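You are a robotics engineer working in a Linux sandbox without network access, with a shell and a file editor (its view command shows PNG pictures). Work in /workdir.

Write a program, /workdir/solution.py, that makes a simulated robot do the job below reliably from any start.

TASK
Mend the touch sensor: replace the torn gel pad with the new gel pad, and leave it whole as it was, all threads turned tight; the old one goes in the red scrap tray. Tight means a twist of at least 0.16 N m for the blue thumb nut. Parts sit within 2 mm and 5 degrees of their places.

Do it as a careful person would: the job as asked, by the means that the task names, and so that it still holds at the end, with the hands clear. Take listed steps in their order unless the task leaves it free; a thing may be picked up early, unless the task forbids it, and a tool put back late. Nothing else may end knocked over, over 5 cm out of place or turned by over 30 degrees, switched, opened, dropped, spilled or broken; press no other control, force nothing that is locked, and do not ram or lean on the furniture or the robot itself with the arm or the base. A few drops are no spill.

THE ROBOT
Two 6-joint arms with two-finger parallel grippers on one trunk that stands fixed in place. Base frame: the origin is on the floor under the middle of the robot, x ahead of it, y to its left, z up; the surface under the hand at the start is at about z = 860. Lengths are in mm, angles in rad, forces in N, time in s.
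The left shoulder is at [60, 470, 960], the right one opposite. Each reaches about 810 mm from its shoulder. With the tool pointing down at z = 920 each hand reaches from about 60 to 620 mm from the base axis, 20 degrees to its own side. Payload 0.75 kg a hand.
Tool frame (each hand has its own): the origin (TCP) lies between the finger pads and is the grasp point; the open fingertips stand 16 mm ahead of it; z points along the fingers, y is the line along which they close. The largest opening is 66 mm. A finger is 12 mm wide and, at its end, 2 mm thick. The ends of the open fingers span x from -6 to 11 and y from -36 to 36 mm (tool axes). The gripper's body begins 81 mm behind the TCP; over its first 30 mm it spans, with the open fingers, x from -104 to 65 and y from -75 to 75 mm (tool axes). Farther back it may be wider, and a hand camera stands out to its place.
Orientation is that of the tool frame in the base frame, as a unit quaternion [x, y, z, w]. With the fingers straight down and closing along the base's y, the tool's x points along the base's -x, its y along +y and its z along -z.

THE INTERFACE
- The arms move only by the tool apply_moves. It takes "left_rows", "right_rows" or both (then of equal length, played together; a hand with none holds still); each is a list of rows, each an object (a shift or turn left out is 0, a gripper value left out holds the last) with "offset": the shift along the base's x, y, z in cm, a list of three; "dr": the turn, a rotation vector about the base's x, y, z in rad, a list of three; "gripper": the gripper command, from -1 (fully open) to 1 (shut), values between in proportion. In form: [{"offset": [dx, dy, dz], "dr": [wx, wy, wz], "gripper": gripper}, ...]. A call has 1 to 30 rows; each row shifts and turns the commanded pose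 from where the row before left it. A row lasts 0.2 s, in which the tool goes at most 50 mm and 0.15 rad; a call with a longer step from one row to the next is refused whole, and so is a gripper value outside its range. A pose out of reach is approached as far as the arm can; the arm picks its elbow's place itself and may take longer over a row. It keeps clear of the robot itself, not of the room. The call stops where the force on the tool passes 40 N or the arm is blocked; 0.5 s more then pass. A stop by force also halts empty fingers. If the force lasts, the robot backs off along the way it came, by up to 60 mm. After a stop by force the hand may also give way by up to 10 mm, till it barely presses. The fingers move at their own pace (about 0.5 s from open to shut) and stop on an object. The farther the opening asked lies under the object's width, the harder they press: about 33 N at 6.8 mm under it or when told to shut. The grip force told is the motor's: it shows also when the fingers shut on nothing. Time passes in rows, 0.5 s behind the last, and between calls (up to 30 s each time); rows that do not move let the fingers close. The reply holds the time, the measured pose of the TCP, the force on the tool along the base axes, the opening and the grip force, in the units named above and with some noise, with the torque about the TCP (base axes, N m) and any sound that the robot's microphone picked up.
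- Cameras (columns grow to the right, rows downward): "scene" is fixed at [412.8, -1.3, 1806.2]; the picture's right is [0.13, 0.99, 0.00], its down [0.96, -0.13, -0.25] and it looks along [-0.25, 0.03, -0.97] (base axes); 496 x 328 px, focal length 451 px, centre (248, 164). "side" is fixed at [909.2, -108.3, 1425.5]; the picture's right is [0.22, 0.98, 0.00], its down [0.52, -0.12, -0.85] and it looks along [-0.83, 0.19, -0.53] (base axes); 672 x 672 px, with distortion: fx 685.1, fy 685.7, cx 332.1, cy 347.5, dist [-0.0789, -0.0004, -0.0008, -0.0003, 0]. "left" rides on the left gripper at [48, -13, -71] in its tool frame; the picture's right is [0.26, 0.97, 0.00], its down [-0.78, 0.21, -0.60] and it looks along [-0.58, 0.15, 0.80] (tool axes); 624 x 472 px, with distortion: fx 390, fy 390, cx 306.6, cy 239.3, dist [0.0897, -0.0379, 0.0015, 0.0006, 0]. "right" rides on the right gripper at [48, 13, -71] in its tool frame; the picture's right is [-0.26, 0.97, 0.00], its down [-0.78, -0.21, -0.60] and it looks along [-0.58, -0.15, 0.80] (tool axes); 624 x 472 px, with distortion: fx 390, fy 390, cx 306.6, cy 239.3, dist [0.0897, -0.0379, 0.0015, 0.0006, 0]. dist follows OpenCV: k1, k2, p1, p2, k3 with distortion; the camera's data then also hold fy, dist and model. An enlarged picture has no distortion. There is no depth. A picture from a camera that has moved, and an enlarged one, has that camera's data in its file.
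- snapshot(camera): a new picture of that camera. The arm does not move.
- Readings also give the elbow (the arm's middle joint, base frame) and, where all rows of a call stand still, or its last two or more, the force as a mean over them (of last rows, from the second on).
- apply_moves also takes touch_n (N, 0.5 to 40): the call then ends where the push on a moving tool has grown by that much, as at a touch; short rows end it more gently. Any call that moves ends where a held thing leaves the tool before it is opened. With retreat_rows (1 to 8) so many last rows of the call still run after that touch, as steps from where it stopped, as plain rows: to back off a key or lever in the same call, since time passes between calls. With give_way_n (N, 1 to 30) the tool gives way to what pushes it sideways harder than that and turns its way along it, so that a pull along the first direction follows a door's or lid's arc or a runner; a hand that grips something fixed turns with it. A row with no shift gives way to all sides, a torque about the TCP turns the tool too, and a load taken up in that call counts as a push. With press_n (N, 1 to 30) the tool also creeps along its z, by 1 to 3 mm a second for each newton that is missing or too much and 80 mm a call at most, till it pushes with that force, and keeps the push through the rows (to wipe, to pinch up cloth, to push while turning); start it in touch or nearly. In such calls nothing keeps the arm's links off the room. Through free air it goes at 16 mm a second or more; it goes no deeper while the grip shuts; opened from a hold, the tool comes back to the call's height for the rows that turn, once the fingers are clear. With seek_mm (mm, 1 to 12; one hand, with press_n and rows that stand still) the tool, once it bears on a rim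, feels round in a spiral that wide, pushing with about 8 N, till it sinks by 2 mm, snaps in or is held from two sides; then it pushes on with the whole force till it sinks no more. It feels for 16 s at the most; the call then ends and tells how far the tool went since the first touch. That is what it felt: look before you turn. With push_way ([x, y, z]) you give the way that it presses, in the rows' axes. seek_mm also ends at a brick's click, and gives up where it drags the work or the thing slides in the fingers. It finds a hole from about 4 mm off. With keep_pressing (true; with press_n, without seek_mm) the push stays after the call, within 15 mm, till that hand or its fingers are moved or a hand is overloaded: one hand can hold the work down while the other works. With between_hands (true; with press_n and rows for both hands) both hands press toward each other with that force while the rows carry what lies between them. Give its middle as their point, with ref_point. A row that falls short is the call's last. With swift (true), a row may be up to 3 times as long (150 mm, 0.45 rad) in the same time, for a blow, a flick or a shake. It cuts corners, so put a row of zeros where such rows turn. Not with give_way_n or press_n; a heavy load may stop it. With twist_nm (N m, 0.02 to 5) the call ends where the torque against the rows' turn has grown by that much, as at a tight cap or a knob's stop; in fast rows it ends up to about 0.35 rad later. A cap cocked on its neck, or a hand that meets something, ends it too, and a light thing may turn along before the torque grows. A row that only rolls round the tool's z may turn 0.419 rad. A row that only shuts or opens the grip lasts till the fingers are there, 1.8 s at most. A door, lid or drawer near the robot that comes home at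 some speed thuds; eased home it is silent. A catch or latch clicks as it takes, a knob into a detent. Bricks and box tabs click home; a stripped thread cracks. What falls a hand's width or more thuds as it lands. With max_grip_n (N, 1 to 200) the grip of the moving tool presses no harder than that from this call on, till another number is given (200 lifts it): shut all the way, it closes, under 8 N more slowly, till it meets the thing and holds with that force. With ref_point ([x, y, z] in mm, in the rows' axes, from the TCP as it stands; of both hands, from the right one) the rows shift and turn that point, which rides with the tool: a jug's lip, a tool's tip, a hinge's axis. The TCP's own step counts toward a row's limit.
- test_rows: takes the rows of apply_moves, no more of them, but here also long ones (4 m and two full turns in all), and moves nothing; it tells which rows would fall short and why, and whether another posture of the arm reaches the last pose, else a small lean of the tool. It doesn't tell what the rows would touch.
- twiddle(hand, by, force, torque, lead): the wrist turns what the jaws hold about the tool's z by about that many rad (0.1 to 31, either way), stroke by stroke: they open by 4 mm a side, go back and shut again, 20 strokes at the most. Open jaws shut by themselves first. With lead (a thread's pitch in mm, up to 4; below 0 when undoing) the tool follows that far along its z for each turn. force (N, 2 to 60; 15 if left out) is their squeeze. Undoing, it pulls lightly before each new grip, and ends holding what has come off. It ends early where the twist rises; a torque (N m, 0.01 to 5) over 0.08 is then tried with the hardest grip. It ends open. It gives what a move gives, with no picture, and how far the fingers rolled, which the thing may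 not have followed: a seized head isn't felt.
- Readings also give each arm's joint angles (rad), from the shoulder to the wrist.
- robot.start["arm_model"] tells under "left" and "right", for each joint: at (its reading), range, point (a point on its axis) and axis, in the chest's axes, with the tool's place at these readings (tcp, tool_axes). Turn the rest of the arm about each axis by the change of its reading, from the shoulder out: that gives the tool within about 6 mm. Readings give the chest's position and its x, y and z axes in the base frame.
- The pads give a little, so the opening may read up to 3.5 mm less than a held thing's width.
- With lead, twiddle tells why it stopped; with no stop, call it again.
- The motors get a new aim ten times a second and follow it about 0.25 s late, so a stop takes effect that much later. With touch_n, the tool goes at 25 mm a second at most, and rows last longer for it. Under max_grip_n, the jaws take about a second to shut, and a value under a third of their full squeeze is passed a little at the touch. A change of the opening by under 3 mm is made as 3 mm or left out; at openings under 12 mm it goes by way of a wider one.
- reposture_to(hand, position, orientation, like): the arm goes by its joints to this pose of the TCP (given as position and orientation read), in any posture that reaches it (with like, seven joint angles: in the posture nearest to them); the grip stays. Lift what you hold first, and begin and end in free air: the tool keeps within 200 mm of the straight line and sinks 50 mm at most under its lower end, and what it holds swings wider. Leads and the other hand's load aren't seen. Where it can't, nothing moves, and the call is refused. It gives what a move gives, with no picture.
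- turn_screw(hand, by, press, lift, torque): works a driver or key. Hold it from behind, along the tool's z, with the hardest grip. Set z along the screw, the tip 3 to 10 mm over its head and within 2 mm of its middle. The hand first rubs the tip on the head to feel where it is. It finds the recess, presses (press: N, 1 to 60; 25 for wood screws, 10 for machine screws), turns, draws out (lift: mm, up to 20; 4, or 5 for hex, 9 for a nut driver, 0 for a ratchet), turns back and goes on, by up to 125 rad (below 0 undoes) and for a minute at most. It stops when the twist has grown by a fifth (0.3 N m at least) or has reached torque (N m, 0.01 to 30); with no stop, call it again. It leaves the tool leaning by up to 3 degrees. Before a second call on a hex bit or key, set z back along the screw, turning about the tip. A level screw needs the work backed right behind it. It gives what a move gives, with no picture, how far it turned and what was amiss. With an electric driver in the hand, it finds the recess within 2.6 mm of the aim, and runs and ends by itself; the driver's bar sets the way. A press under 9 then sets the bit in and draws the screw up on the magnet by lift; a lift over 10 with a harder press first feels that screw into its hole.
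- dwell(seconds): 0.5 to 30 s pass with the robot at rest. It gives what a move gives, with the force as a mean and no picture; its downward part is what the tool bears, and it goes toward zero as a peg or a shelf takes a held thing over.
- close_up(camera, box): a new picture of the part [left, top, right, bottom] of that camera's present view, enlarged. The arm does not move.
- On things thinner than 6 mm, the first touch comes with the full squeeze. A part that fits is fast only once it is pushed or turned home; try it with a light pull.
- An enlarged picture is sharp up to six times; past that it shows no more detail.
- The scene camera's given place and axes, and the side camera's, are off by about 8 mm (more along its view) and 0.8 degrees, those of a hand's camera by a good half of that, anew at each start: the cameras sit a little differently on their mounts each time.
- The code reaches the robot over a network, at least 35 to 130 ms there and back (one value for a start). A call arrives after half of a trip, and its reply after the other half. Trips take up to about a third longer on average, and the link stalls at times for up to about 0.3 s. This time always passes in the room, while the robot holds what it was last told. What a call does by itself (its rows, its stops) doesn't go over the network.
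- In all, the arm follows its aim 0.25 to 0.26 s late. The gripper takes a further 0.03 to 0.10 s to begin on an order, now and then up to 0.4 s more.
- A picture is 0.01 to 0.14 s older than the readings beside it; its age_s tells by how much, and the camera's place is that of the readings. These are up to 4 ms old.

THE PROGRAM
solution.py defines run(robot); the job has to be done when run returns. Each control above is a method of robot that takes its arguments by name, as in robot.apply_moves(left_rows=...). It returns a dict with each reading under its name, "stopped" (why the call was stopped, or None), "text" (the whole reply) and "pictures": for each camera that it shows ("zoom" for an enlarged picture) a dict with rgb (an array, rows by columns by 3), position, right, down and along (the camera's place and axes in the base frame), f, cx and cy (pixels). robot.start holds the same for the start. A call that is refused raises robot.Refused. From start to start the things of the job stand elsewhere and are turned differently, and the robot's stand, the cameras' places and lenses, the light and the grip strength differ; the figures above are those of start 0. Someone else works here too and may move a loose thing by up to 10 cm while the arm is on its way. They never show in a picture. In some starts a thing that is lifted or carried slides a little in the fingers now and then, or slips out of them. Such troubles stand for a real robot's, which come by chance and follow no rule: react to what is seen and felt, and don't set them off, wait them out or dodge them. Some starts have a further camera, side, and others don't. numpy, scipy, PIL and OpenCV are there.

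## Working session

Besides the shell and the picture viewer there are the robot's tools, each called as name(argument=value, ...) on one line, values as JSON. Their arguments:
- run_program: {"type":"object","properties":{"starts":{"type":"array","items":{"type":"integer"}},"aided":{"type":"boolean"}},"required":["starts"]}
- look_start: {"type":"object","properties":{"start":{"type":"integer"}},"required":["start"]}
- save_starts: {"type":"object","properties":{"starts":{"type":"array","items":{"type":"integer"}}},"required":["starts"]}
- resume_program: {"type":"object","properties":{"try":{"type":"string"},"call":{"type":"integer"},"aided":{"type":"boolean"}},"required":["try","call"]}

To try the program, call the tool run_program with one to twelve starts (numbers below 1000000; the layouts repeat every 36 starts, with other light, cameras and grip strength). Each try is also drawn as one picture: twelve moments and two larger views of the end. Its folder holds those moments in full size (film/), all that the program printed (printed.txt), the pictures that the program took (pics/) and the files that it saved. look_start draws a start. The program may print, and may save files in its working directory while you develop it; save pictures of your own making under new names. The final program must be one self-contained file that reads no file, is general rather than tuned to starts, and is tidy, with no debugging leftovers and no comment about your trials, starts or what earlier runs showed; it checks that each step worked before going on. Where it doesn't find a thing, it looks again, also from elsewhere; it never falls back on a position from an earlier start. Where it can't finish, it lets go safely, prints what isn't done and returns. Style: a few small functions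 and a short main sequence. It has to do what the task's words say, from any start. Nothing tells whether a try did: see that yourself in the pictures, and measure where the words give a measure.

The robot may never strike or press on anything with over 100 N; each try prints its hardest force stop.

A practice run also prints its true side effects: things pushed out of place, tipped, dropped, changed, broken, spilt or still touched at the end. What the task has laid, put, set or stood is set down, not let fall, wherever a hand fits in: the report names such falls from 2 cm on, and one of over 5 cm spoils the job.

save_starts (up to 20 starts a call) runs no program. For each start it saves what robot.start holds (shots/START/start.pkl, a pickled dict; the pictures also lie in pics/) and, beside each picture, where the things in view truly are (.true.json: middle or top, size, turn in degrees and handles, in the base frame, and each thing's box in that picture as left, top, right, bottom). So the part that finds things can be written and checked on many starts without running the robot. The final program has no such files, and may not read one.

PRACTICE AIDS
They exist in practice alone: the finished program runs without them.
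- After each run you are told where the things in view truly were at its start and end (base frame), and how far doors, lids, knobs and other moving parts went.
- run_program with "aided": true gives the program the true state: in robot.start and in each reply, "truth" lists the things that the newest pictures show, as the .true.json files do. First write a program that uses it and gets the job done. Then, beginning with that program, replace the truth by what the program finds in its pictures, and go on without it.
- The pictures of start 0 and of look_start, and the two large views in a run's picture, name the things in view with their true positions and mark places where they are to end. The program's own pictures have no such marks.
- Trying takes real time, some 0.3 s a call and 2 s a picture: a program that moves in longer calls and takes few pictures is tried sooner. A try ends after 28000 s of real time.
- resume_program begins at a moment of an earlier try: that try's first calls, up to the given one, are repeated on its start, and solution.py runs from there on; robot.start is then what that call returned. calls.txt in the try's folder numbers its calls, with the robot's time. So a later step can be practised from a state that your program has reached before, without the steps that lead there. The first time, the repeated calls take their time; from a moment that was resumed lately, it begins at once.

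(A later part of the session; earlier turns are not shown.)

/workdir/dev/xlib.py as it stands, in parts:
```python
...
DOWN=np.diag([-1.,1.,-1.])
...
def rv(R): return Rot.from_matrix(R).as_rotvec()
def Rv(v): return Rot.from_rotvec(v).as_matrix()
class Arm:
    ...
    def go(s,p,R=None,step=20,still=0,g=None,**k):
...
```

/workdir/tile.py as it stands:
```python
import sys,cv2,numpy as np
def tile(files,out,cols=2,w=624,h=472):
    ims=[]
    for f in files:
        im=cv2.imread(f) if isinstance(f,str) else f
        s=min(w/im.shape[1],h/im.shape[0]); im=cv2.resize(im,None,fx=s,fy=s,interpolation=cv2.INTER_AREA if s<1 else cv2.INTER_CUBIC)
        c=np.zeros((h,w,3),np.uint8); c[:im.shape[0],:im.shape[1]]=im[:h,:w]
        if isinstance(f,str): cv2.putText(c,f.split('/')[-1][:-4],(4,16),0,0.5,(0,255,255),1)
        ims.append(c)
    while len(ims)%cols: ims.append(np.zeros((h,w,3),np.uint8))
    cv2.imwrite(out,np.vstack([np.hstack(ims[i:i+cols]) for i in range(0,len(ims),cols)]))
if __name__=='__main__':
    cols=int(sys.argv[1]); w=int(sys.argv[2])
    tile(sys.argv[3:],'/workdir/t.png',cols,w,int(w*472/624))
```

run_program(starts=[0], aided=true)

```text
start 0: the program ran to its end; ended at 69 s after 95 calls; force stops 0; side effects: ts nut0 is still touched; picture: runs/004_start0/film.png
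truly, at the start (base frame, mm): sensor body middle [323.0, 59.0, 900.0], turned -112.0 degrees; gel pad middle [405.0, 241.0, 873.0], turned -85.0 degrees; bezel middle [323.0, 59.0, 930.0], turned -112.0 degrees; blue thumb nut middle [338.0, 99.0, 940.0], turned -112.0 degrees; blue thumb nut middle [307.0, 19.0, 940.0], turned -112.0 degrees; torn gel pad middle [323.0, 59.0, 923.0], turned -112.0 degrees; red scrap tray top [298.0, -195.0, 864.0], turned -63.0 degrees; scrap tray middle [298.0, -195.0, 873.0], turned -63.0 degrees; ink pad middle [540.0, 240.0, 866.0], turned -94.0 degrees; kitchen scale tare button middle [507.0, -142.0, 879.0], slid to -0.0 (shut 0.0, open 2.0); rubber stamp middle [540.0, 100.0, 899.0], turned -82.0 degrees; stapler arm middle [551.0, 430.0, 901.0], turned to -0.0 degrees (shut 0.0, open 9.0); stapler middle [550.0, 430.0, 876.0], turned -15.0 degrees; kitchen scale middle [595.0, -90.0, 869.0], turned -92.0 degrees; mug middle [700.0, 280.0, 907.0], turned 110.0 degrees; pen pot middle [695.0, 110.0, 909.0], turned -90.0 degrees
truly, at the end (base frame, mm): sensor body middle [325.0, 55.0, 900.0], turned -115.0 degrees; gel pad middle [405.0, 241.0, 873.0], turned -85.0 degrees; bezel middle [325.0, 55.0, 930.0], turned -115.0 degrees; blue thumb nut middle [344.0, 94.0, 940.0], turned -116.0 degrees; blue thumb nut middle [307.0, 16.0, 940.0], turned -115.0 degrees; torn gel pad middle [325.0, 55.0, 923.0], turned -115.0 degrees; red scrap tray top [298.0, -195.0, 864.0], turned -63.0 degrees; rubber stamp middle [540.0, 100.0, 899.0], turned -82.0 degrees; ink pad middle [540.0, 240.0, 866.0], turned -94.0 degrees; scrap tray middle [298.0, -195.0, 873.0], turned -63.0 degrees; kitchen scale tare button middle [507.0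, -142.0, 879.0], slid to -0.0 (shut 0.0, open 2.0); kitchen scale middle [595.0, -90.0, 869.0], turned -92.0 degrees; pen pot middle [695.0, 110.0, 909.0], turned -90.0 degrees; stapler arm middle [551.0, 430.0, 901.0], turned to -0.0 degrees (shut 0.0, open 9.0); notepad middle [600.0, -320.0, 864.0], turned -87.0 degrees; stapler middle [550.0, 430.0, 876.0], turned -15.0 degrees
truly, parts that move: kitchen scale tare button slides from 0 (shut) to 2 (open) mm: -0 at the start, -0 to -0 on the way, -0 at the end; stapler arm turns from 0 (shut) to 9 (open) degrees: -0 at the start, -0 to -0 on the way, -0 at the end
8.1 933.6] err [-2.02  4.2  -1.4 ] rot [ 0.04  0.23 -0.15] f [-3.9  4.  -1.1] tq [-0.13 -0.13 -0.02] w 0.0 gf 26.1 
[{'name': 'sensor body', 'centre': [323.0, 59.0, 900.0], 'size': [125.0, 85.0, 81.0], 'yaw': -112.0, 'tilt': 0, 'foot_top_z': [860.0, 941.0]}]
push t 63.5 p [344.7 123.8 933.8] err [-2.65  4.53 -1.2 ] rot [ 0.04  0.23 -0.15] f [-3.1  4.  -1.6] tq [-0.09 -0.13  0.03] w 0.0 gf 25.7 
[{'name': 'sensor body', 'centre': [323.0, 59.0, 900.0], 'size': [125.0, 85.0, 81.0], 'yaw': -112.0, 'tilt': 0, 'foot_top_z': [860.0, 941.0]}]
push t 64.4 p [344.9 121.9 934.2] err [-0.58  7.27 -0.8 ] rot [-0.07  0.25  0.1 ] f [-3.4  5.9  0.3] tq [-0.12 -0.05  0.  ] w 0.0 gf 25.2 
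[{'name': 'sensor body', 'centre': [323.0, 59.0, 900.0], 'size': [125.0, 85.0, 81.0], 'yaw': -112.0, 'tilt': 0, 'foot_top_z': [860.0, 941.0]}]
push t 65.2 p [346.6 120.7 934.1] err [ 3.  10.7 -0.9] rot [0.29 0.29 0.68] f [-2.7  6.6 -0.3] tq [-0.1   0.01  0.05] w 0.0 gf 25.6 
[{'name': 'sensor body', 'centre': [323.0, 59.0, 900.0], 'size': [125.0, 85.0, 81.0], 'yaw': -112.0, 'tilt': 0, 'foot_top_z': [860.0, 941.0]}]
push t 66.0 p [348.2 118.9 934.1] err [ 6.47 13.54 -0.9 ] rot [0.27 0.18 1.15] f [-2.3  8.8 -0.8] tq [-0.17 -0.09  0.  ] w 0.0 gf 25.6 
[{'name': 'sensor body', 'centre': [323.0, 59.0, 900.0], 'size': [125.0, 85.0, 81.0], 'yaw': -112.0, 'tilt': 0, 'foot_top_z': [860.0, 941.0]}]
push t 66.8 p [348.7 118.5 934.1] err [ 8.84 17.78 -0.9 ] rot [0.87 0.3  1.38] f [-5.2 13.4  2.2] tq [-0.29 -0.09 -0.04] w 0.0 gf 25.6 
[{'name': 'sensor body', 'centre': [323.0, 59.0, 900.0], 'size': [125.0, 85.0, 81.0], 'yaw': -112.0, 'tilt': 0, 'foot_top_z': [860.0, 941.0]}]
push t 67.7 p [351.  117.  934.2] err [13.02 20.91 -0.8 ] rot [1.08 0.14 1.83] f [-3.1 14.9  0.8] tq [-0.17 -0.09 -0.04] w 0.0 gf 25.3 
[{'name': 'sensor body', 'centre': [324.0, 58.0, 900.0], 'size': [125.0, 85.0, 81.0], 'yaw': -113.0, 'tilt': 0, 'foot_top_z': [860.0, 941.0]}]
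push t 68.5 p [352.9 115.  934.2] err [16.79 23.55 -0.8 ] rot [ 1.15 -0.11  2.42] f [-2.4 16.   2.9] tq [-0.16  0.04 -0.02] w 0.0 gf 25.7 
[{'name': 'sensor body', 'centre': [325.0, 57.0, 900.0], 'size': [125.0, 85.0, 81.0], 'yaw': -114.0, 'tilt': 0, 'foot_top_z': [860.0, 941.0]}]
push t 69.4 p [355.  113.  934.2] err [20.76 26.18 -0.8 ] rot [ 1.24 -0.24  2.53] f [-0.3 16.3  1.4] tq [-0.25 -0.09 -0.11] w 0.0 gf 25.6 
[{'name': 'sensor body', 'centre': [325.0, 55.0, 900.0], 'size': [125.0, 85.0, 81.0], 'yaw': -115.0, 'tilt': 0, 'foot_top_z': [860.0, 941.0]}]
```

```bash
cd /workdir/runs/004_start0; ls; grep -v "^\[" printed.txt | sed -e 's/ tq .*//' | head -62
```

```text
calls.txt
film
film.png
pics
printed.txt
r0.pkl
r0.png
r1.pkl
r1.png
r2.pkl
r2.png
r3.pkl
r3.png
solution.py
v0.pkl
v0.png
v1.pkl
v1.png
v1z0.pkl
v1z0.png
v1z1.pkl
v1z1.png
v1z2.pkl
v1z2.png
x11.pkl
x11.png
x2.pkl
x2.png
x5.pkl
x5.png
x8.pkl
x8.png
xb11.pkl
xb11.png
xb2.pkl
xb2.png
xb5.pkl
xb5.png
xb8.pkl
xb8.png
zd.pkl
zd.png
zu.pkl
zu.png
a t 5.9 p [302.3  69.6 996.5] err [-2.16  3.11 -3.5 ] rot [0.67 0.45 0.32] f [-2.6  4.3 -1. ]
x+ t 6.8 p [303.2  68.1 997.3] err [-2.26  1.61 -2.7 ] rot [0.42 0.38 0.32] f [-3.   4.9 -1.2]
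x+ t 7.5 p [304.1  66.9 998.1] err [-2.36  0.41 -1.9 ] rot [0.27 0.18 0.21] f [-3.5  5.5 -1.5]
x+ t 8.3 p [305.3  67.5 998.1] err [-2.16  1.01 -1.9 ] rot [0.27 0.18 0.21] f [-3.3  4.  -2.6]
x+ t 9.1 p [306.1  67.6 998. ] err [-2.36  1.11 -2.  ] rot [0.27 0.18 0.21] f [-2.9  5.5 -1.6]
x+ t 9.9 p [307.5  67.3 997.7] err [-1.96  0.81 -2.3 ] rot [0.27 0.18 0.21] f [-3.2  5.5 -1.7]
x+ t 10.6 p [308.3  67.2 998.6] err [-2.16  0.71 -1.4 ] rot [0.27 0.18 0.21] f [-3.4  5.3 -1.8]
x+ t 11.5 p [309.3  67.1 998.3] err [-2.16  0.61 -1.7 ] rot [0.27 0.18 0.1 ] f [-4.   5.1 -1.1]
x+ t 12.2 p [309.5  67.1 998.3] err [-2.96  0.61 -1.7 ] rot [0.27 0.18 0.21] f [-3.2  4.8 -1.8]
x+ t 13.0 p [311.1  67.2 997.9] err [-2.36  0.71 -2.1 ] rot [0.25 0.07 0.1 ] f [-0.5  0.8  0.6]
x+ t 14.0 p [311.7  67.  997.9] err [-2.76  0.51 -2.1 ] rot [0.16 0.2  0.1 ] f [-0.7  2.  -0.4]
x+ t 14.8 p [312.7  67.8 997.8] err [-2.76  1.31 -2.2 ] rot [0.13 0.09 0.1 ] f [-1.4  1.8  0.5]
x+ t 15.5 p [312.8  67.8 997.8] err [-3.66  1.31 -2.2 ] rot [0.13 0.09 0.1 ] f [-2.5  2.5  0.6]
x- t 16.4 p [312.9  67.7 997.8] err [-2.56  1.21 -2.2 ] rot [0.13 0.09 0.1 ] f [-2.   3.  -1.5]
x- t 17.2 p [312.9  67.7 997.8] err [-1.56  1.21 -2.2 ] rot [0.13 0.09 0.1 ] f [-1.6  2.7  0. ]
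x- t 17.9 p [312.9  67.7 997.7] err [-0.56  1.21 -2.3 ] rot [0.13 0.09 0.1 ] f [-0.4  0.5 -0.9]
x- t 18.8 p [312.9  67.6 997.7] err [ 0.44  1.11 -2.3 ] rot [0.13 0.09 0.1 ] f [-0.3  0.8  0.5]
x- t 19.5 p [311.9  67.3 997.3] err [ 0.44  0.81 -2.7 ] rot [0.13 0.09 0.1 ] f [ 2.1 -3.4  0.6]
x- t 20.4 p [311.2  66.9 997.3] err [ 0.74  0.41 -2.7 ] rot [0.25 0.07 0.1 ] f [ 2.1 -3.2  1.9]
x- t 21.2 p [310.7  67.2 996. ] err [ 1.24  0.71 -4.  ] rot [0.27 0.18 0.1 ] f [ 2.1 -2.8  1.9]
x- t 22.0 p [309.5  67.5 994.2] err [ 1.04  1.01 -5.8 ] rot [0.52 0.25 0.21] f [ 2.4 -2.9  0.8]
x- t 22.7 p [309.   67.6 993.7] err [ 1.54  1.11 -6.3 ] rot [0.54 0.36 0.1 ] f [ 2.3 -5.3  1.7]
x- t 23.6 p [307.6  66.8 993.8] err [ 1.14  0.31 -6.2 ] rot [0.54 0.36 0.1 ] f [ 4.1 -4.6  1.3]
x- t 24.4 p [307.   67.1 992.5] err [ 1.54  0.61 -7.5 ] rot [0.65 0.34 0.21] f [ 3.4 -4.9  1.4]
x- t 25.2 p [305.6  66.7 992.4] err [ 1.14  0.21 -7.6 ] rot [0.65 0.34 0.1 ] f [ 2.9 -6.   2.1]
z+ t 26.0 p [305.6  66.8 992.4] err [ 1.14  0.31 -8.6 ] rot [0.65 0.34 0.1 ] f [ 3.1 -4.7  0.7]
z+ t 26.8 p [305.5  66.8 992.5] err [ 1.04  0.31 -9.5 ] rot [0.65 0.34 0.1 ] f [ 1.7 -3.1 -0.2]
z+ t 27.5 p [305.4  67.  992.6] err [  0.94   0.51 -10.4 ] rot [0.78 0.43 0.1 ] f [ 1.6 -2.7 -0.9]
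z+ t 28.3 p [305.   67.4 993. ] err [  0.54   0.91 -11.  ] rot [0.92 0.52 0.1 ] f [ 1.9 -2.1 -1.1]
z+ t 29.0 p [305.   67.3 993.2] err [  0.54   0.81 -11.8 ] rot [0.92 0.52 0.1 ] f [ 1.7 -2.3 -1.6]
z+ t 29.8 p [304.1  67.8 993.5] err [ -0.36   1.31 -12.5 ] rot [1.05 0.61 0.21] f [ 0.3  0.5 -3.2]
z+ t 30.5 p [303.8  67.9 993.9] err [ -0.66   1.41 -13.1 ] rot [1.05 0.61 0.21] f [ 0.3  0.  -2.8]
z+ t 31.3 p [303.6  68.1 994.3] err [ -0.86   1.61 -13.7 ] rot [1.17 0.59 0.1 ] f [ 0.2 -1.1 -3. ]
z- t 32.3 p [304.   68.1 994.7] err [ -0.46   1.61 -12.3 ] rot [1.05 0.61 0.1 ] f [-0.7  0.  -2.5]
z- t 33.0 p [304.  68. 995.] err [ -0.46   1.51 -11.  ] rot [1.05 0.61 0.1 ] f [ 0.6 -0.5 -1.9]
z- t 33.8 p [304.1  67.9 995.2] err [-0.36  1.41 -9.8 ] rot [1.03 0.5  0.1 ] f [ 0.9 -2.8 -0.1]
z- t 34.6 p [304.2  67.6 995.5] err [-0.26  1.11 -8.5 ] rot [0.92 0.52 0.1 ] f [ 2.3 -3.2  0.6]
z- t 35.3 p [304.6  66.4 995.4] err [ 0.14 -0.09 -7.6 ] rot [0.65 0.34 0.1 ] f [ 3.3 -6.   1.5]
z- t 36.1 p [304.6  66.4 995.4] err [ 0.14 -0.09 -6.6 ] rot [0.65 0.34 0.1 ] f [ 2.5 -4.2  0.6]
z- t 36.8 p [304.8  66.1 995.2] err [ 0.34 -0.39 -5.8 ] rot [0.52 0.25 0.1 ] f [ 3.3 -4.6  0.6]
z- t 37.6 p [304.6  66.7 993.4] err [ 0.14  0.21 -6.6 ] rot [0.65 0.34 0.1 ] f [ 2.6 -5.3  1.6]
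z- t 38.4 p [304.8  66.5 993.4] err [ 0.34  0.01 -5.6 ] rot [0.52 0.25 0.1 ] f [ 2.8 -3.9  1.7]
z- t 39.1 p [304.5  66.9 991.2] err [ 0.04  0.41 -6.8 ] rot [0.65 0.34 0.1 ] f [ 3.2 -3.5  0.8]
z- t 39.9 p [304.6  66.6 990.8] err [ 0.14  0.11 -6.2 ] rot [0.52 0.25 0.1 ] f [ 3.5 -4.8  2.6]
z- t 40.6 p [304.6  66.6 990.8] err [ 0.14  0.11 -5.2 ] rot [0.52 0.25 0.1 ] f [ 1.9 -4.4  1.2]
dwell t 42.3 p [304.6  66.7 990.8] err [ 0.14  0.21 -5.2 ] rot [0.52 0.25 0.1 ] f [ 2.1 -4.   1.8]
dwell t 43.8 p [304.5  66.8 990.7] err [ 0.04  0.31 -5.3 ] rot [0.52 0.25 0.1 ] f [ 2.6 -4.   1. ]
dwell t 45.4 p [304.4  66.8 990.7] err [-0.06  0.31 -5.3 ] rot [0.52 0.25 0.1 ] f [ 2.2 -3.3  1.1]
r t 47.1 p [304.4  53.6 997.9] err [-0.31  2.68 -2.1 ] rot [ 0.54 -0.35 -0.05] f [-2.9  5.2 -2.7]
r t 49.0 p [312.6  41.7 997.2] err [-2.89  1.24 -2.8 ] rot [ 1.43 -0.28 -0.64] f [-3.9  5.4 -2.3]
r t 53.0 p [315.1  76.5 990.5] err [-0.36 -1.02 -9.5 ] rot [0.58 1.27 0.01] f [ 2.4 -4.3  0.6]
r t 54.9 p [327.8  78.8 997.6] err [-2.68  1.25 -2.4 ] rot [0.25 1.27 0.35] f [-3.9  5.  -2.2]
a t 57.9 p [304.8  67.2 990.4] err [ 0.34  0.71 -9.6 ] rot [ 0.72  0.68 -0.26] f [ 4.6 -6.6  1. ]
pre t 61.1 p [351.2 134.4 938.4] err [-1.77  1.23  3.4 ] rot [-0.36 -0.05 -0.15] f [-0.5 -0.4  2.6]
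push t 61.9 p [348.7 133.1 934.5] err [-2.4   4.56 -0.5 ] rot [ 0.04  0.23 -0.15] f [-3.1  3.1 -0.5]
push t 62.7 p [347.2 128.1 933.6] err [-2.02  4.2  -1.4 ] rot [ 0.04  0.23 -0.15] f [-3.9  4.  -1.1]
push t 63.5 p [344.7 123.8 933.8] err [-2.65  4.53 -1.2 ] rot [ 0.04  0.23 -0.15] f [-3.1  4.  -1.6]
push t 64.4 p [344.9 121.9 934.2] err [-0.58  7.27 -0.8 ] rot [-0.07  0.25  0.1 ] f [-3.4  5.9  0.3]
push t 65.2 p [346.6 120.7 934.1] err [ 3.  10.7 -0.9] rot [0.29 0.29 0.68] f [-2.7  6.6 -0.3]
push t 66.0 p [348.2 118.9 934.1] err [ 6.47 13.54 -0.9 ] rot [0.27 0.18 1.15] f [-2.3  8.8 -0.8]
push t 66.8 p [348.7 118.5 934.1] err [ 8.84 17.78 -0.9 ] rot [0.87 0.3  1.38] f [-5.2 13.4  2.2]
push t 67.7 p [351.  117.  934.2] err [13.02 20.91 -0.8 ] rot [1.08 0.14 1.83] f [-3.1 14.9  0.8]
```

```bash
cd /workdir/dev; cat >> xlib.py <<'E'
LIVE=[0,1,3,4,5,6]
class Kin:
    def __init__(s,start,side):
        m=start['arm_model'][side]; s.at=np.array(m['at'])[LIVE]
        s.pt=np.array(m['point'])[LIVE]+[0,0,960.]; s.ax=np.array(m['axis'])[LIVE]; s.ax/=np.linalg.norm(s.ax,axis=1)[:,None]
        s.tcp=np.array(m['tcp'])+[0,0,960.]; s.R=Rot.from_matrix(np.array(m['tool_axes']).T).as_matrix()
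    def fk(s,q):
        R=np.eye(3); t=np.zeros(3); A=[];P=[]
        for i in range(6):
            A.append(R@s.ax[i]); P.append(R@s.pt[i]+t)
            Ri=Rv(s.ax[i]*(q[i]-s.at[i])); t=t+R@(s.pt[i]-Ri@s.pt[i]); R=R@Ri
        p=R@s.tcp+t; A=np.array(A); P=np.array(P)
        return p,R@s.R,np.vstack([np.cross(A,p-P).T,A.T])
    def ik(s,p,R,q):
        q=np.array(q,float)
        for _ in range(30):
            p0,R0,J=s.fk(q); e=np.r_[p-p0,rv(R@R0.T)]
            d=np.linalg.solve(J,e); d*=min(1,0.3/max(abs(d).max(),1e-9)); q+=d
            if abs(d).max()<1e-6: break
        return q
LOG=[]
def log(a,tag=''):
    LOG.append({'tag':tag,'side':a.side,'r':{k:v for k,v in a.r.items() if k not in('pictures',)},'cp':a.cp.copy(),'cR':a.cR.copy()})
def dump(robot): pickle.dump({'log':LOG,'start':{k:v for k,v in robot.start.items() if k!='pictures'}},open('log.pkl','wb'))
E
cat > e2.py <<'E'
def run(robot):
    L=Arm(robot,'left'); Rr=Arm(robot,'right')
    Rr.go([300,-400,1100])
    K=Kin(robot.start,'left')
    for P in ([380,200,1030],[400,50,1010]):
        L.go(P,DOWN); 
        q0=K.ik(L.cp,L.cR,L.q[LIVE]); q=q0.copy()
        def gq(q,tag,**k):
            p,R,_=K.fk(q); L.go(p,R,**k); log(L,tag)
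        gq(q0-0.05,'pre',still=2)
        for i in range(8): gq(q0-0.05+0.005*(i+1),'up5',still=2)
        for i in range(8): gq(q0-0.01+0.002*(i+1),'up2',still=2)
        gq(q0+0.03,'upbig',still=2)
        for i in range(8): gq(q0+0.03-0.005*(i+1),'dn5',still=2)
        for i in range(8): gq(q0-0.01-0.002*(i+1),'dn2',still=2)
        gq(q0-0.05,'dnbig',still=2)
        gq(q0,'upslow',step=3,still=2)
        gq(q0-0.05,'dnslow',step=3,still=2)
    dump(robot)
E
cat xlib.py e2.py > ../solution.py
cat > a2.py <<'E'
import sys; exec(open('/workdir/dev/xlib.py').read())
np.set_printoptions(precision=1,suppress=True,linewidth=200)
D=pickle.load(open(sys.argv[1]+'/log.pkl','rb'))
for l in D['log'][int(sys.argv[2]):int(sys.argv[3])]:
    K=Kin(D['start'],l['side']); r=l['r']; s=l['side']; q=np.array(r[s+'_joint angles'])[LIVE]
    p=np.array(r[s+'_position']); R=Rot.from_quat(r[s+'_orientation']).as_matrix()
    qc=K.ik(l['cp'],l['cR'],q); p0,R0,J=K.fk(q)
    F=np.array(r.get(s+'_mean force',r[s+'_contact_force'])); tau=J.T@np.r_[F/1000,r[s+'_wrist_torque']]
    print(f"{l['tag']:7s}",' '.join(f'{x:6.1f}' for x in (qc-q)*1000),'|',' '.join(f'{x:5.2f}' for x in tau),'| fk-read',p0-p)
E
```

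```text
(no output)
```

run_program(starts=[0,4])

```text
start 0: the program ran to its end; ended at 110 s after 77 calls; force stops 0; side effects: none; picture: runs/005_start0/film.png
truly, at the start (base frame, mm): sensor body middle [323.0, 59.0, 900.0], turned -112.0 degrees; gel pad middle [405.0, 241.0, 873.0], turned -85.0 degrees; bezel middle [323.0, 59.0, 930.0], turned -112.0 degrees; blue thumb nut middle [338.0, 99.0, 940.0], turned -112.0 degrees; blue thumb nut middle [307.0, 19.0, 940.0], turned -112.0 degrees; torn gel pad middle [323.0, 59.0, 923.0], turned -112.0 degrees; red scrap tray top [298.0, -195.0, 864.0], turned -63.0 degrees; scrap tray middle [298.0, -195.0, 873.0], turned -63.0 degrees; ink pad middle [540.0, 240.0, 866.0], turned -94.0 degrees; kitchen scale tare button middle [507.0, -142.0, 879.0], slid to -0.0 (shut 0.0, open 2.0); rubber stamp middle [540.0, 100.0, 899.0], turned -82.0 degrees; stapler arm middle [551.0, 430.0, 901.0], turned to -0.0 degrees (shut 0.0, open 9.0); stapler middle [550.0, 430.0, 876.0], turned -15.0 degrees; kitchen scale middle [595.0, -90.0, 869.0], turned -92.0 degrees; mug middle [700.0, 280.0, 907.0], turned 110.0 degrees; pen pot middle [695.0, 110.0, 909.0], turned -90.0 degrees
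truly, at the end (base frame, mm): sensor body middle [323.0, 59.0, 900.0], turned -112.0 degrees; gel pad middle [405.0, 241.0, 873.0], turned -85.0 degrees; bezel middle [323.0, 59.0, 930.0], turned -112.0 degrees; blue thumb nut middle [338.0, 99.0, 940.0], turned -112.0 degrees; blue thumb nut middle [307.0, 19.0, 940.0], turned -112.0 degrees; torn gel pad middle [323.0, 59.0, 923.0], turned -112.0 degrees; red scrap tray top [298.0, -195.0, 864.0], turned -63.0 degrees; rubber stamp middle [540.0, 100.0, 899.0], turned -82.0 degrees; ink pad middle [540.0, 240.0, 866.0], turned -94.0 degrees; kitchen scale tare button middle [507.0, -142.0, 879.0], slid to -0.0 (shut 0.0, open 2.0); kitchen scale middle [595.0, -90.0, 869.0], turned -92.0 degrees; pen pot middle [695.0, 110.0, 909.0], turned -90.0 degrees; scrap tray middle [298.0, -195.0, 873.0], turned -63.0 degrees; spray head middle [493.0, -686.0, 988.0], turned -90.0 degrees; mug middle [700.0, 280.0, 907.0], turned 110.0 degrees; spray bottle middle [493.0, -700.0, 959.0], turned -90.0 degrees
truly, parts that move: kitchen scale tare button slides from 0 (shut) to 2 (open) mm: -0 at the start, -0 to -0 on the way, -0 at the end; stapler arm turns from 0 (shut) to 9 (open) degrees: -0 at the start, -0 to -0 on the way, -0 at the end

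start 4: the program ran to its end; ended at 112 s after 77 calls; force stops 0; side effects: none; picture: runs/005_start4/film.png
truly, at the start (base frame, mm): sensor body middle [406.0, 113.0, 900.0], turned -88.0 degrees; gel pad middle [281.0, 81.0, 873.0], turned -156.0 degrees; bezel middle [406.0, 113.0, 930.0], turned -88.0 degrees; blue thumb nut middle [404.0, 156.0, 940.0], turned -88.0 degrees; blue thumb nut middle [408.0, 70.0, 940.0], turned -88.0 degrees; torn gel pad middle [406.0, 113.0, 923.0], turned -88.0 degrees; red scrap tray top [344.0, -126.0, 864.0], turned -87.0 degrees; scrap tray middle [344.0, -126.0, 873.0], turned -87.0 degrees; kitchen scale tare button middle [507.0, -142.0, 879.0], slid to -0.0 (shut 0.0, open 2.0); rubber stamp middle [540.0, 100.0, 899.0], turned -82.0 degrees; ink pad middle [540.0, 240.0, 866.0], turned -94.0 degrees; kitchen scale middle [595.0, -90.0, 869.0], turned -92.0 degrees; stapler arm middle [551.0, 430.0, 901.0], turned to -0.0 degrees (shut 0.0, open 9.0); stapler middle [550.0, 430.0, 876.0], turned -15.0 degrees; pen pot middle [695.0, 110.0, 909.0], turned -90.0 degrees
truly, at the end (base frame, mm): sensor body middle [406.0, 113.0, 900.0], turned -88.0 degrees; gel pad middle [281.0, 81.0, 873.0], turned -156.0 degrees; bezel middle [406.0, 113.0, 930.0], turned -88.0 degrees; blue thumb nut middle [404.0, 156.0, 940.0], turned -88.0 degrees; blue thumb nut middle [408.0, 70.0, 940.0], turned -88.0 degrees; torn gel pad middle [406.0, 113.0, 923.0], turned -88.0 degrees; red scrap tray top [344.0, -126.0, 864.0], turned -87.0 degrees; rubber stamp middle [540.0, 100.0, 899.0], turned -82.0 degrees; scrap tray middle [344.0, -126.0, 873.0], turned -87.0 degrees; kitchen scale tare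 button middle [507.0, -142.0, 879.0], slid to -0.0 (shut 0.0, open 2.0); ink pad middle [540.0, 240.0, 866.0], turned -94.0 degrees; kitchen scale middle [595.0, -90.0, 869.0], turned -92.0 degrees; pen pot middle [695.0, 110.0, 909.0], turned -90.0 degrees; spray head middle [493.0, -686.0, 988.0], turned -90.0 degrees; mug middle [700.0, 280.0, 907.0], turned 110.0 degrees; spray bottle middle [493.0, -700.0, 959.0], turned -90.0 degrees
truly, parts that move: kitchen scale tare button slides from 0 (shut) to 2 (open) mm: -0 at the start, -0 to -0 on the way, -0 at the end; stapler arm turns from 0 (shut) to 9 (open) degrees: -0 at the start, -0 to -0 on the way, -0 at the end
```

```bash
cd /workdir/dev; python3 a2.py ../runs/005_start0 0 38; echo;  python3 a2.py ../runs/005_start4 38 76 | cut -c1-90
```

```text
pre       -3.3  -12.3  -18.1   -4.5    3.5   -3.0 |  0.11  0.92  0.54  0.10  0.02 -0.01 | fk-read [ 0.1  0.3 -0.3]
up5        1.7   -7.3  -10.1    0.5    6.5    2.0 | -0.01  0.42  0.18 -0.02 -0.09 -0.01 | fk-read [-0.1  0.4 -0.5]
up5        2.7   -2.3   -3.1   -1.5    6.5    6.0 | -0.10 -0.10 -0.21  0.03 -0.24  0.01 | fk-read [ 0.2 -0.3  0.1]
up5        4.7    2.7    1.9    0.5    2.5    7.0 | -0.09 -0.04  0.27 -0.10  0.12  0.01 | fk-read [ 0.   0.2 -0.1]
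up5        2.7    4.7    2.9    3.5    0.5    7.0 | -0.13 -0.26 -0.10 -0.04 -0.05 -0.00 | fk-read [-0.2 -0.2 -0.2]
up5        5.7    7.7    0.9   -0.5    5.5    8.0 | -0.04 -0.58 -0.49 -0.03 -0.04  0.01 | fk-read [-0.  -0.   0.2]
up5        1.7    7.7    2.9    3.5    7.5    5.0 | -0.29 -0.73 -0.66 -0.20 -0.18 -0.00 | fk-read [-0.2 -0.1  0.1]
up5        3.7    5.7    3.9    1.5    1.5    4.0 | -0.23 -0.56 -0.31 -0.17 -0.05 -0.01 | fk-read [-0.1  0.3 -0.1]
up5        1.7    8.7   -1.1    4.5    6.5    4.0 | -0.15 -0.57 -0.59 -0.11 -0.23 -0.05 | fk-read [-0.  -0.1 -0.3]
up2        1.7    3.7   -2.1    4.5    1.5    4.0 | -0.06  0.03  0.30 -0.09  0.29 -0.03 | fk-read [ 0.1 -0.5 -0.1]
up2        3.7    5.7   -4.1    6.5    3.5    5.0 |  0.08 -0.43 -0.78 -0.01 -0.29 -0.03 | fk-read [ 0.2  0.3 -0.2]
up2        1.7    7.7   -2.1    3.5    5.5    5.0 | -0.03 -0.45 -0.14 -0.05  0.01 -0.02 | fk-read [-0.4 -0.3 -0.1]
up2        2.7    9.7   -3.1    1.5    7.5    5.0 | -0.08 -0.57 -0.69 -0.10 -0.22 -0.00 | fk-read [ 0.2 -0.3  0.1]
up2        0.7    9.7   -3.1    3.5    7.5    4.0 | -0.14 -0.44 -0.15 -0.07 -0.01  0.03 | fk-read [-0.2  0.1 -0.1]
up2       -0.3   10.7   -3.1    0.5    6.5    2.0 |  0.01 -0.47 -0.26 -0.04 -0.06 -0.01 | fk-read [-0.2  0.3  0.2]
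up2        1.7    8.7   -1.1    2.5    6.5    4.0 |  0.03 -0.49 -0.20 -0.00  0.05 -0.01 | fk-read [-0.3  0.1 -0.6]
up2        1.7    5.7   -1.1    3.5    1.5    4.0 | -0.28 -0.30  0.07 -0.17  0.11  0.02 | fk-read [-0.3  0.2 -0.5]
upbig     -0.3   11.7    0.9    2.5   -0.5   -0.0 | -0.05 -0.44 -0.33 -0.11 -0.12  0.01 | fk-read [-0.2 -0.  -0.1]
dn5       -5.3    5.7   -4.1   -0.5   -3.5   -5.0 | -0.02 -0.16 -0.09  0.02  0.15  0.00 | fk-read [-0.   0.2  0. ]
dn5       -2.3    0.7   -8.1   -0.5   -7.5   -1.0 | -0.01  0.51  0.97  0.01  0.57  0.00 | fk-read [-0.4 -0.3  0.1]
dn5       -7.3   -4.3  -13.1    3.5   -1.5   -4.0 | -0.01  0.62  0.64  0.05  0.29  0.02 | fk-read [-0.4 -0.4 -0.2]
dn5       -3.3   -9.3  -14.1   -1.5   -1.5   -4.0 |  0.20  0.98  0.83  0.12  0.20  0.01 | fk-read [ 0.1  0.2 -0.2]
dn5       -3.3  -11.3  -16.1   -1.5    0.5   -4.0 |  0.00  0.98  0.46  0.06 -0.07  0.03 | fk-read [-0.2 -0.3 -0.2]
dn5       -4.3  -12.3  -14.1    0.5   -2.5   -5.0 |  0.15  1.02  0.57  0.11 -0.02  0.01 | fk-read [-0.3  0.3 -0. ]
dn5       -4.3  -17.3   -8.1   -1.5   -5.5   -7.0 |  0.09  1.07  0.58  0.10 -0.01 -0.00 | fk-read [-0.3 -0.5  0.1]
dn5       -5.3  -19.3   -6.1   -0.5   -5.5   -6.0 |  0.11  1.03  0.54  0.09 -0.02 -0.04 | fk-read [ 0.3 -0.1 -0.1]
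dn2       -4.3  -14.3   -6.1   -2.5   -0.5   -3.0 |  0.01  0.53 -0.10  0.02 -0.24  0.02 | fk-read [-0.1 -0.6  0.4]
dn2       -2.3  -14.3   -8.1    2.5   -0.5   -2.0 | -0.00  0.83 -0.06  0.04 -0.35 -0.02 | fk-read [ 0.5  0.1 -0.1]
dn2       -4.3  -14.3   -9.1    0.5   -2.5   -4.0 |  0.09  0.84  0.30  0.10 -0.25  0.01 | fk-read [0.4 0.  0.7]
dn2       -5.3  -13.3  -11.1   -1.5   -1.5   -4.0 |  0.17  0.56 -0.34  0.10 -0.45  0.01 | fk-read [-0.4  0.1 -0.4]
dn2       -3.3  -13.3  -13.1    1.5    0.5   -2.0 | -0.00  0.66 -0.19  0.02 -0.39  0.01 | fk-read [ 0.1  0.3 -0.8]
dn2       -3.3  -10.3  -11.1   -0.5    3.5   -4.0 | -0.09  0.68 -0.15 -0.02 -0.36  0.05 | fk-read [ 0.1  0.1 -0.1]
dn2       -0.3  -12.3  -12.1   -2.5    1.5   -1.0 |  0.04  0.66  0.47  0.03 -0.03  0.03 | fk-read [ 0.2  0.1 -0.1]
dn2       -2.3  -14.3  -12.1    2.5   -0.5   -3.0 |  0.02  0.81  0.40  0.06 -0.03 -0.01 | fk-read [ 0.1  0.3 -0.5]
dnbig     -0.3  -15.3  -11.1   -0.5    1.5   -1.0 | -0.05  0.96  0.35  0.04 -0.14  0.00 | fk-read [-0.1 -0.2 -0.1]
upslow     5.7    9.7   -1.1    2.5    6.5    5.0 | -0.14 -0.49 -0.35 -0.07 -0.10  0.02 | fk-read [ 0.1  0.2 -0.2]
dnslow    -3.3  -15.3  -11.1   -2.5   -0.5   -3.0 | -0.02  0.71 -0.01  0.03 -0.27 -0.00 | fk-read [0.  0.3 0.1]
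pre       -0.9  -20.3  -23.3   -2.4   10.5   -3.5 |  0.13  0.90  0.43  0.08 -0.03 -0.01 | fk-read [0.1 0.1 0. ]

up5        2.2   -9.9  -23.8    0.6   10.9    1.5 | -0.09  0.87  0.39 -0.06 -0.14 -0.00 | 
up5        2.2   -2.9  -22.8   -1.4   15.9    1.5 |  0.00 -0.44 -0.96 -0.06 -1.01  0.04 | 
up5        2.2    2.1  -19.8    2.6    6.9    1.5 | -0.23  0.72  1.07 -0.13  0.86 -0.01 | 
up5        3.2   11.1  -33.8   -1.4   20.9   -0.5 |  0.02 -0.83 -1.01 -0.07 -0.71  0.03 | 
up5        3.2   16.1  -35.8   -0.4   25.9    0.5 |  0.07 -0.62 -0.67 -0.04 -0.45  0.03 | 
up5        3.2   14.1  -30.8    1.6   18.9    0.5 | -0.05 -0.31  0.00 -0.06  0.21  0.03 | 
up5        2.2   17.1  -39.8    2.6   21.9    1.5 |  0.10  0.28  0.95 -0.01  0.96 -0.02 | 
up5        2.2   11.1  -28.8    2.6   12.9   -0.5 | -0.07  0.56  1.28 -0.08  1.22 -0.01 | 
up2        1.2   15.1  -40.8    4.6   23.9    0.5 | -0.14 -0.83 -0.86 -0.09 -0.47 -0.01 | 
up2        3.2    5.1  -19.8    3.6    7.9    0.5 | -0.04  0.70  1.60 -0.07  1.51  0.01 | 
up2        1.2    9.1  -24.8    5.6   14.9   -1.5 | -0.11 -0.85 -0.84 -0.09 -0.45 -0.01 | 
up2        3.2   12.1  -33.8    0.6   22.9   -2.5 |  0.03  0.07  0.13 -0.02  0.07 -0.01 | 
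up2        0.2   13.1  -29.8    2.6   13.9   -0.5 | -0.11  0.12  0.51  0.01  0.52  0.01 | 
up2        0.2   10.1  -25.8    2.6   10.9   -0.5 | -0.06  0.09  0.56 -0.07  0.66  0.02 | 
up2        2.2   13.1  -39.8    2.6   22.9    1.5 | -0.19 -0.88 -1.06 -0.10 -0.66  0.00 | 
up2        1.2   15.1  -44.8    3.6   24.9   -1.5 |  0.03 -0.35 -0.41 -0.05 -0.32  0.00 | 
upbig     -1.8   22.1  -36.8    6.6   27.9    1.5 |  0.09 -0.79 -0.57 -0.01 -0.22 -0.05 | 
dn5       -2.8    8.1  -25.8    2.6   12.9   -1.5 | -0.01  0.72  1.29  0.05  1.16 -0.01 | 
dn5       -0.8    1.1  -28.8   -2.4   10.9   -1.5 |  0.00  0.65  0.89 -0.00  0.61 -0.00 | 
dn5       -2.8   -1.9  -35.8   -1.4   16.9   -1.5 |  0.22  0.27 -0.28  0.14 -0.50 -0.01 | 
dn5       -1.8   -8.9  -29.8   -1.4   11.9    0.5 |  0.22  0.95  0.57  0.15  0.02  0.00 | 
dn5        1.2  -11.9  -34.8   -3.4   16.9   -2.5 |  0.00  0.55 -0.30  0.05 -0.70  0.04 | 
dn5       -3.8  -14.9  -36.8   -1.4   15.9   -4.5 |  0.08  1.13  0.28  0.10 -0.38 -0.00 | 
dn5        0.2  -14.9  -27.8   -1.4   13.9   -3.5 |  0.30  0.01 -0.90  0.15 -1.18 -0.02 | 
dn5       -2.8  -10.9  -32.8   -0.4   19.9   -5.5 |  0.12 -0.43 -1.69  0.06 -1.81  0.01 | 
dn2       -1.8  -14.9  -20.8   -2.4    6.9   -3.5 |  0.02  0.84  0.44  0.02 -0.06  0.03 | 
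dn2       -3.8  -14.9  -24.8   -1.4   10.9   -4.5 |  0.13 -0.06 -1.01  0.11 -1.22 -0.00 | 
dn2       -3.8  -14.9  -26.8    0.6   13.9   -2.5 |  0.02 -0.54 -1.83  0.05 -1.94 -0.01 | 
dn2       -3.8  -16.9  -28.8    1.6    9.9   -2.5 |  0.18  0.10 -1.00  0.10 -1.32 -0.02 | 
dn2       -2.8  -15.9  -26.8   -0.4   11.9   -1.5 |  0.18  0.74 -0.16  0.06 -0.74  0.02 | 
dn2       -0.8  -10.9  -32.8   -2.4   17.9    0.5 |  0.10 -0.22 -1.40  0.02 -1.64 -0.02 | 
dn2       -2.8  -10.9  -34.8   -2.4   19.9   -0.5 |  0.20  0.66 -0.12  0.13 -0.56  0.00 | 
dn2       -2.8  -14.9  -27.8   -4.4   12.9   -0.5 |  0.17  0.86  0.47  0.12 -0.04 -0.04 | 
dnbig     -2.8  -22.9  -13.8   -2.4    5.9   -5.5 |  0.17  0.33 -0.62  0.11 -1.04  0.02 | 
upslow     0.2   13.1  -29.8    3.6   20.9   -2.5 | -0.05  0.05  0.65 -0.10  0.74  0.01 | 
dnslow    -0.8  -17.9  -21.8   -4.4   10.9   -0.5 |  0.19  0.48 -0.53  0.11 -1.00 -0.04 | 
```

```bash
cd /workdir/dev; cat > a3.py <<'E'
import sys; exec(open('/workdir/dev/xlib.py').read())
np.set_printoptions(precision=1,suppress=True,linewidth=200)
D=pickle.load(open(sys.argv[1]+'/log.pkl','rb'))
for l in D['log'][int(sys.argv[2]):int(sys.argv[3])]:
    K=Kin(D['start'],l['side']); r=l['r']; s=l['side']; q=np.array(r[s+'_joint angles'])[LIVE]
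    p=np.array(r[s+'_position']); R=Rot.from_quat(r[s+'_orientation']).as_matrix()
    qc=K.ik(l['cp'],l['cR'],q)
    print(f"{l['tag']:7s}",r['t'],' '.join(f'{x:6.0f}' for x in q*1000),'|',' '.join(f'{x:6.0f}' for x in qc*1000),'|',p,p-l['cp'],r[s+'_elbow'])
E
python3 a3.py ../runs/005_start4 38 58;  python3 a3.py ../runs/005_start0 8 18
```

```text
up5     62.4    843    723    546    -45   1761    843 |    845    713    522    -44   1772    844 | [ 433.5   64.1 1036.3] [  1.1   0.7 -12.6] [222.1, 288.0, 1146.1]
up5     63.6    848    721    550    -38   1761    848 |    850    718    527    -39   1777    849 | [ 430.5   61.5 1036.2] [ 1.6 -0.2 -8.2] [221.0, 288.1, 1145.9]
up5     64.8    853    721    552    -37   1775    853 |    855    723    532    -34   1782    854 | [ 426.2   61.7 1035.1] [ 0.8  1.7 -4.9] [220.0, 287.1, 1146.1]
up5     66.0    857    717    571    -28   1766    860 |    860    728    537    -29   1787    859 | [ 423.2   59.7 1031.7] [ 1.3  1.3 -3.9] [218.9, 287.0, 1147.0]
up5     67.2    862    717    578    -24   1766    864 |    865    733    542    -24   1792    864 | [ 419.7   58.  1029.8] [ 1.4  1.1 -1.4] [217.9, 286.0, 1146.8]
up5     68.3    867    724    578    -21   1778    869 |    870    738    547    -19   1797    869 | [ 415.2   57.1 1026. ] [ 0.5  1.7 -0.9] [216.9, 284.0, 1145.0]
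up5     69.5    873    726    592    -17   1780    873 |    875    743    552    -14   1802    874 | [ 411.4   56.3 1020.5] [ 0.3  2.3 -2.1] [217.1, 282.8, 1145.0]
up5     70.7    878    737    586    -12   1794    880 |    880    748    557     -9   1807    879 | [ 407.3   54.7 1016.3] [-0.1  2.1 -2.1] [217.1, 280.9, 1142.1]
up2     71.9    881    735    600    -12   1785    881 |    882    750    559     -7   1809    881 | [ 406.4   53.8 1013.4] [ 0.5  1.8 -3.3] [216.0, 281.0, 1142.9]
up2     73.1    881    747    581     -9   1803    883 |    884    752    561     -5   1811    883 | [ 405.3   53.6 1012.5] [ 0.9  2.1 -2.5] [217.0, 279.0, 1139.9]
up2     74.2    885    745    588     -9   1798    887 |    886    754    563     -3   1813    885 | [ 404.4   52.7 1011.5] [ 1.4  1.7 -1.8] [217.0, 279.0, 1139.9]
up2     75.4    885    744    599     -2   1792    890 |    888    756    565     -1   1815    887 | [ 402.7   51.8 1008.3] [ 1.2  1.3 -3.4] [216.0, 279.0, 1139.8]
up2     76.6    890    745    597     -2   1803    890 |    890    758    567      1   1817    889 | [ 399.6   51.9 1008.3] [-0.4  1.9 -1.7] [216.0, 277.8, 1140.1]
up2     77.8    892    750    595      0   1808    892 |    892    760    569      3   1819    891 | [ 398.2   51.3 1006. ] [-0.3  1.8 -2.3] [215.9, 276.9, 1139.0]
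up2     79.0    892    749    611      2   1798    892 |    894    762    571      5   1821    893 | [ 397.9   51.1 1002.5] [ 0.9  2.1 -4.2] [215.9, 276.9, 1139.0]
up2     80.2    895    749    618      3   1798    897 |    896    764    573      7   1823    895 | [ 395.7   50.8 1000. ] [ 0.2  2.2 -5. ] [215.1, 277.0, 1139.1]
upbig   81.6    922    766    634     24   1819    918 |    920    788    597     31   1847    919 | [377.2  44.  986.9] [-0.1  0.4  1.1] [211.9, 269.8, 1135.0]
dn5     82.8    918    775    618     23   1829    916 |    915    783    592     26   1842    914 | [379.1  45.  987.1] [-2.   0.5 -2.6] [213.0, 269.0, 1133.2]
dn5     84.0    911    777    616     23   1826    911 |    910    778    587     21   1837    909 | [383.1  46.3 986.6] [-1.8  0.8 -7.1] [215.0, 270.0, 1132.0]
dn5     85.2    908    775    618     17   1815    906 |    905    773    582     16   1832    904 | [386.5  46.5 986.5] [ -2.2  -0.1 -11.2] [215.0, 270.9, 1133.0]
up5     16.4    689    185   1398    -14   1515    686 |    691    194   1397    -10   1522    690 | [ 387.9  203.7 1041. ] [1.4 1.1 3.7] [147.8, 397.8, 1244.0]
up2     17.6    691    192   1401    -12   1522    688 |    693    196   1399     -8   1524    692 | [ 385.8  204.1 1036.8] [0.6 2.  1. ] [148.9, 396.0, 1243.1]
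up2     18.8    691    192   1405    -12   1522    689 |    695    198   1401     -6   1526    694 | [ 385.1  203.8 1035.7] [1.2 2.3 1.4] [148.9, 396.0, 1243.1]
up2     19.9    695    192   1405     -7   1522    691 |    697    200   1403     -4   1528    696 | [ 384.   202.4 1035.6] [1.4 1.4 2.7] [148.9, 396.0, 1243.1]
up2     21.1    696    192   1408     -3   1522    693 |    699    202   1405     -2   1530    698 | [ 382.1  201.8 1034.5] [0.8 1.3 3.1] [148.9, 396.0, 1243.1]
up2     22.2    700    194   1410     -3   1524    696 |    701    204   1407      0   1532    700 | [ 381.   200.6 1033.2] [1.  0.6 3.2] [149.0, 394.9, 1243.0]
up2     23.4    703    195   1412      2   1527    700 |    703    206   1409      2   1534    702 | [ 378.8  199.3 1031.9] [ 0.1 -0.2  3.3] [148.9, 394.0, 1242.8]
up2     24.5    703    199   1412      2   1529    700 |    705    208   1411      4   1536    704 | [ 378.8  199.5 1031. ] [1.4 0.5 3.9] [150.2, 394.1, 1242.1]
up2     25.7    705    204   1414      3   1536    702 |    707    210   1413      6   1538    706 | [ 377.   199.6 1028.3] [1.  1.1 2.6] [151.0, 393.0, 1242.0]
upbig   27.1    731    222   1436     28   1562    730 |    731    234   1437     30   1562    730 | [ 359.8  193.9 1014.4] [0.1 0.6 5.1] [152.0, 387.0, 1239.9]
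```

```bash
cd /workdir/runs/004_start0; python3 /workdir/tile.py 2 624 v1.png v1z0.png v1z1.png v1z2.png r1.png r3.png
```

```text
(no output)
```

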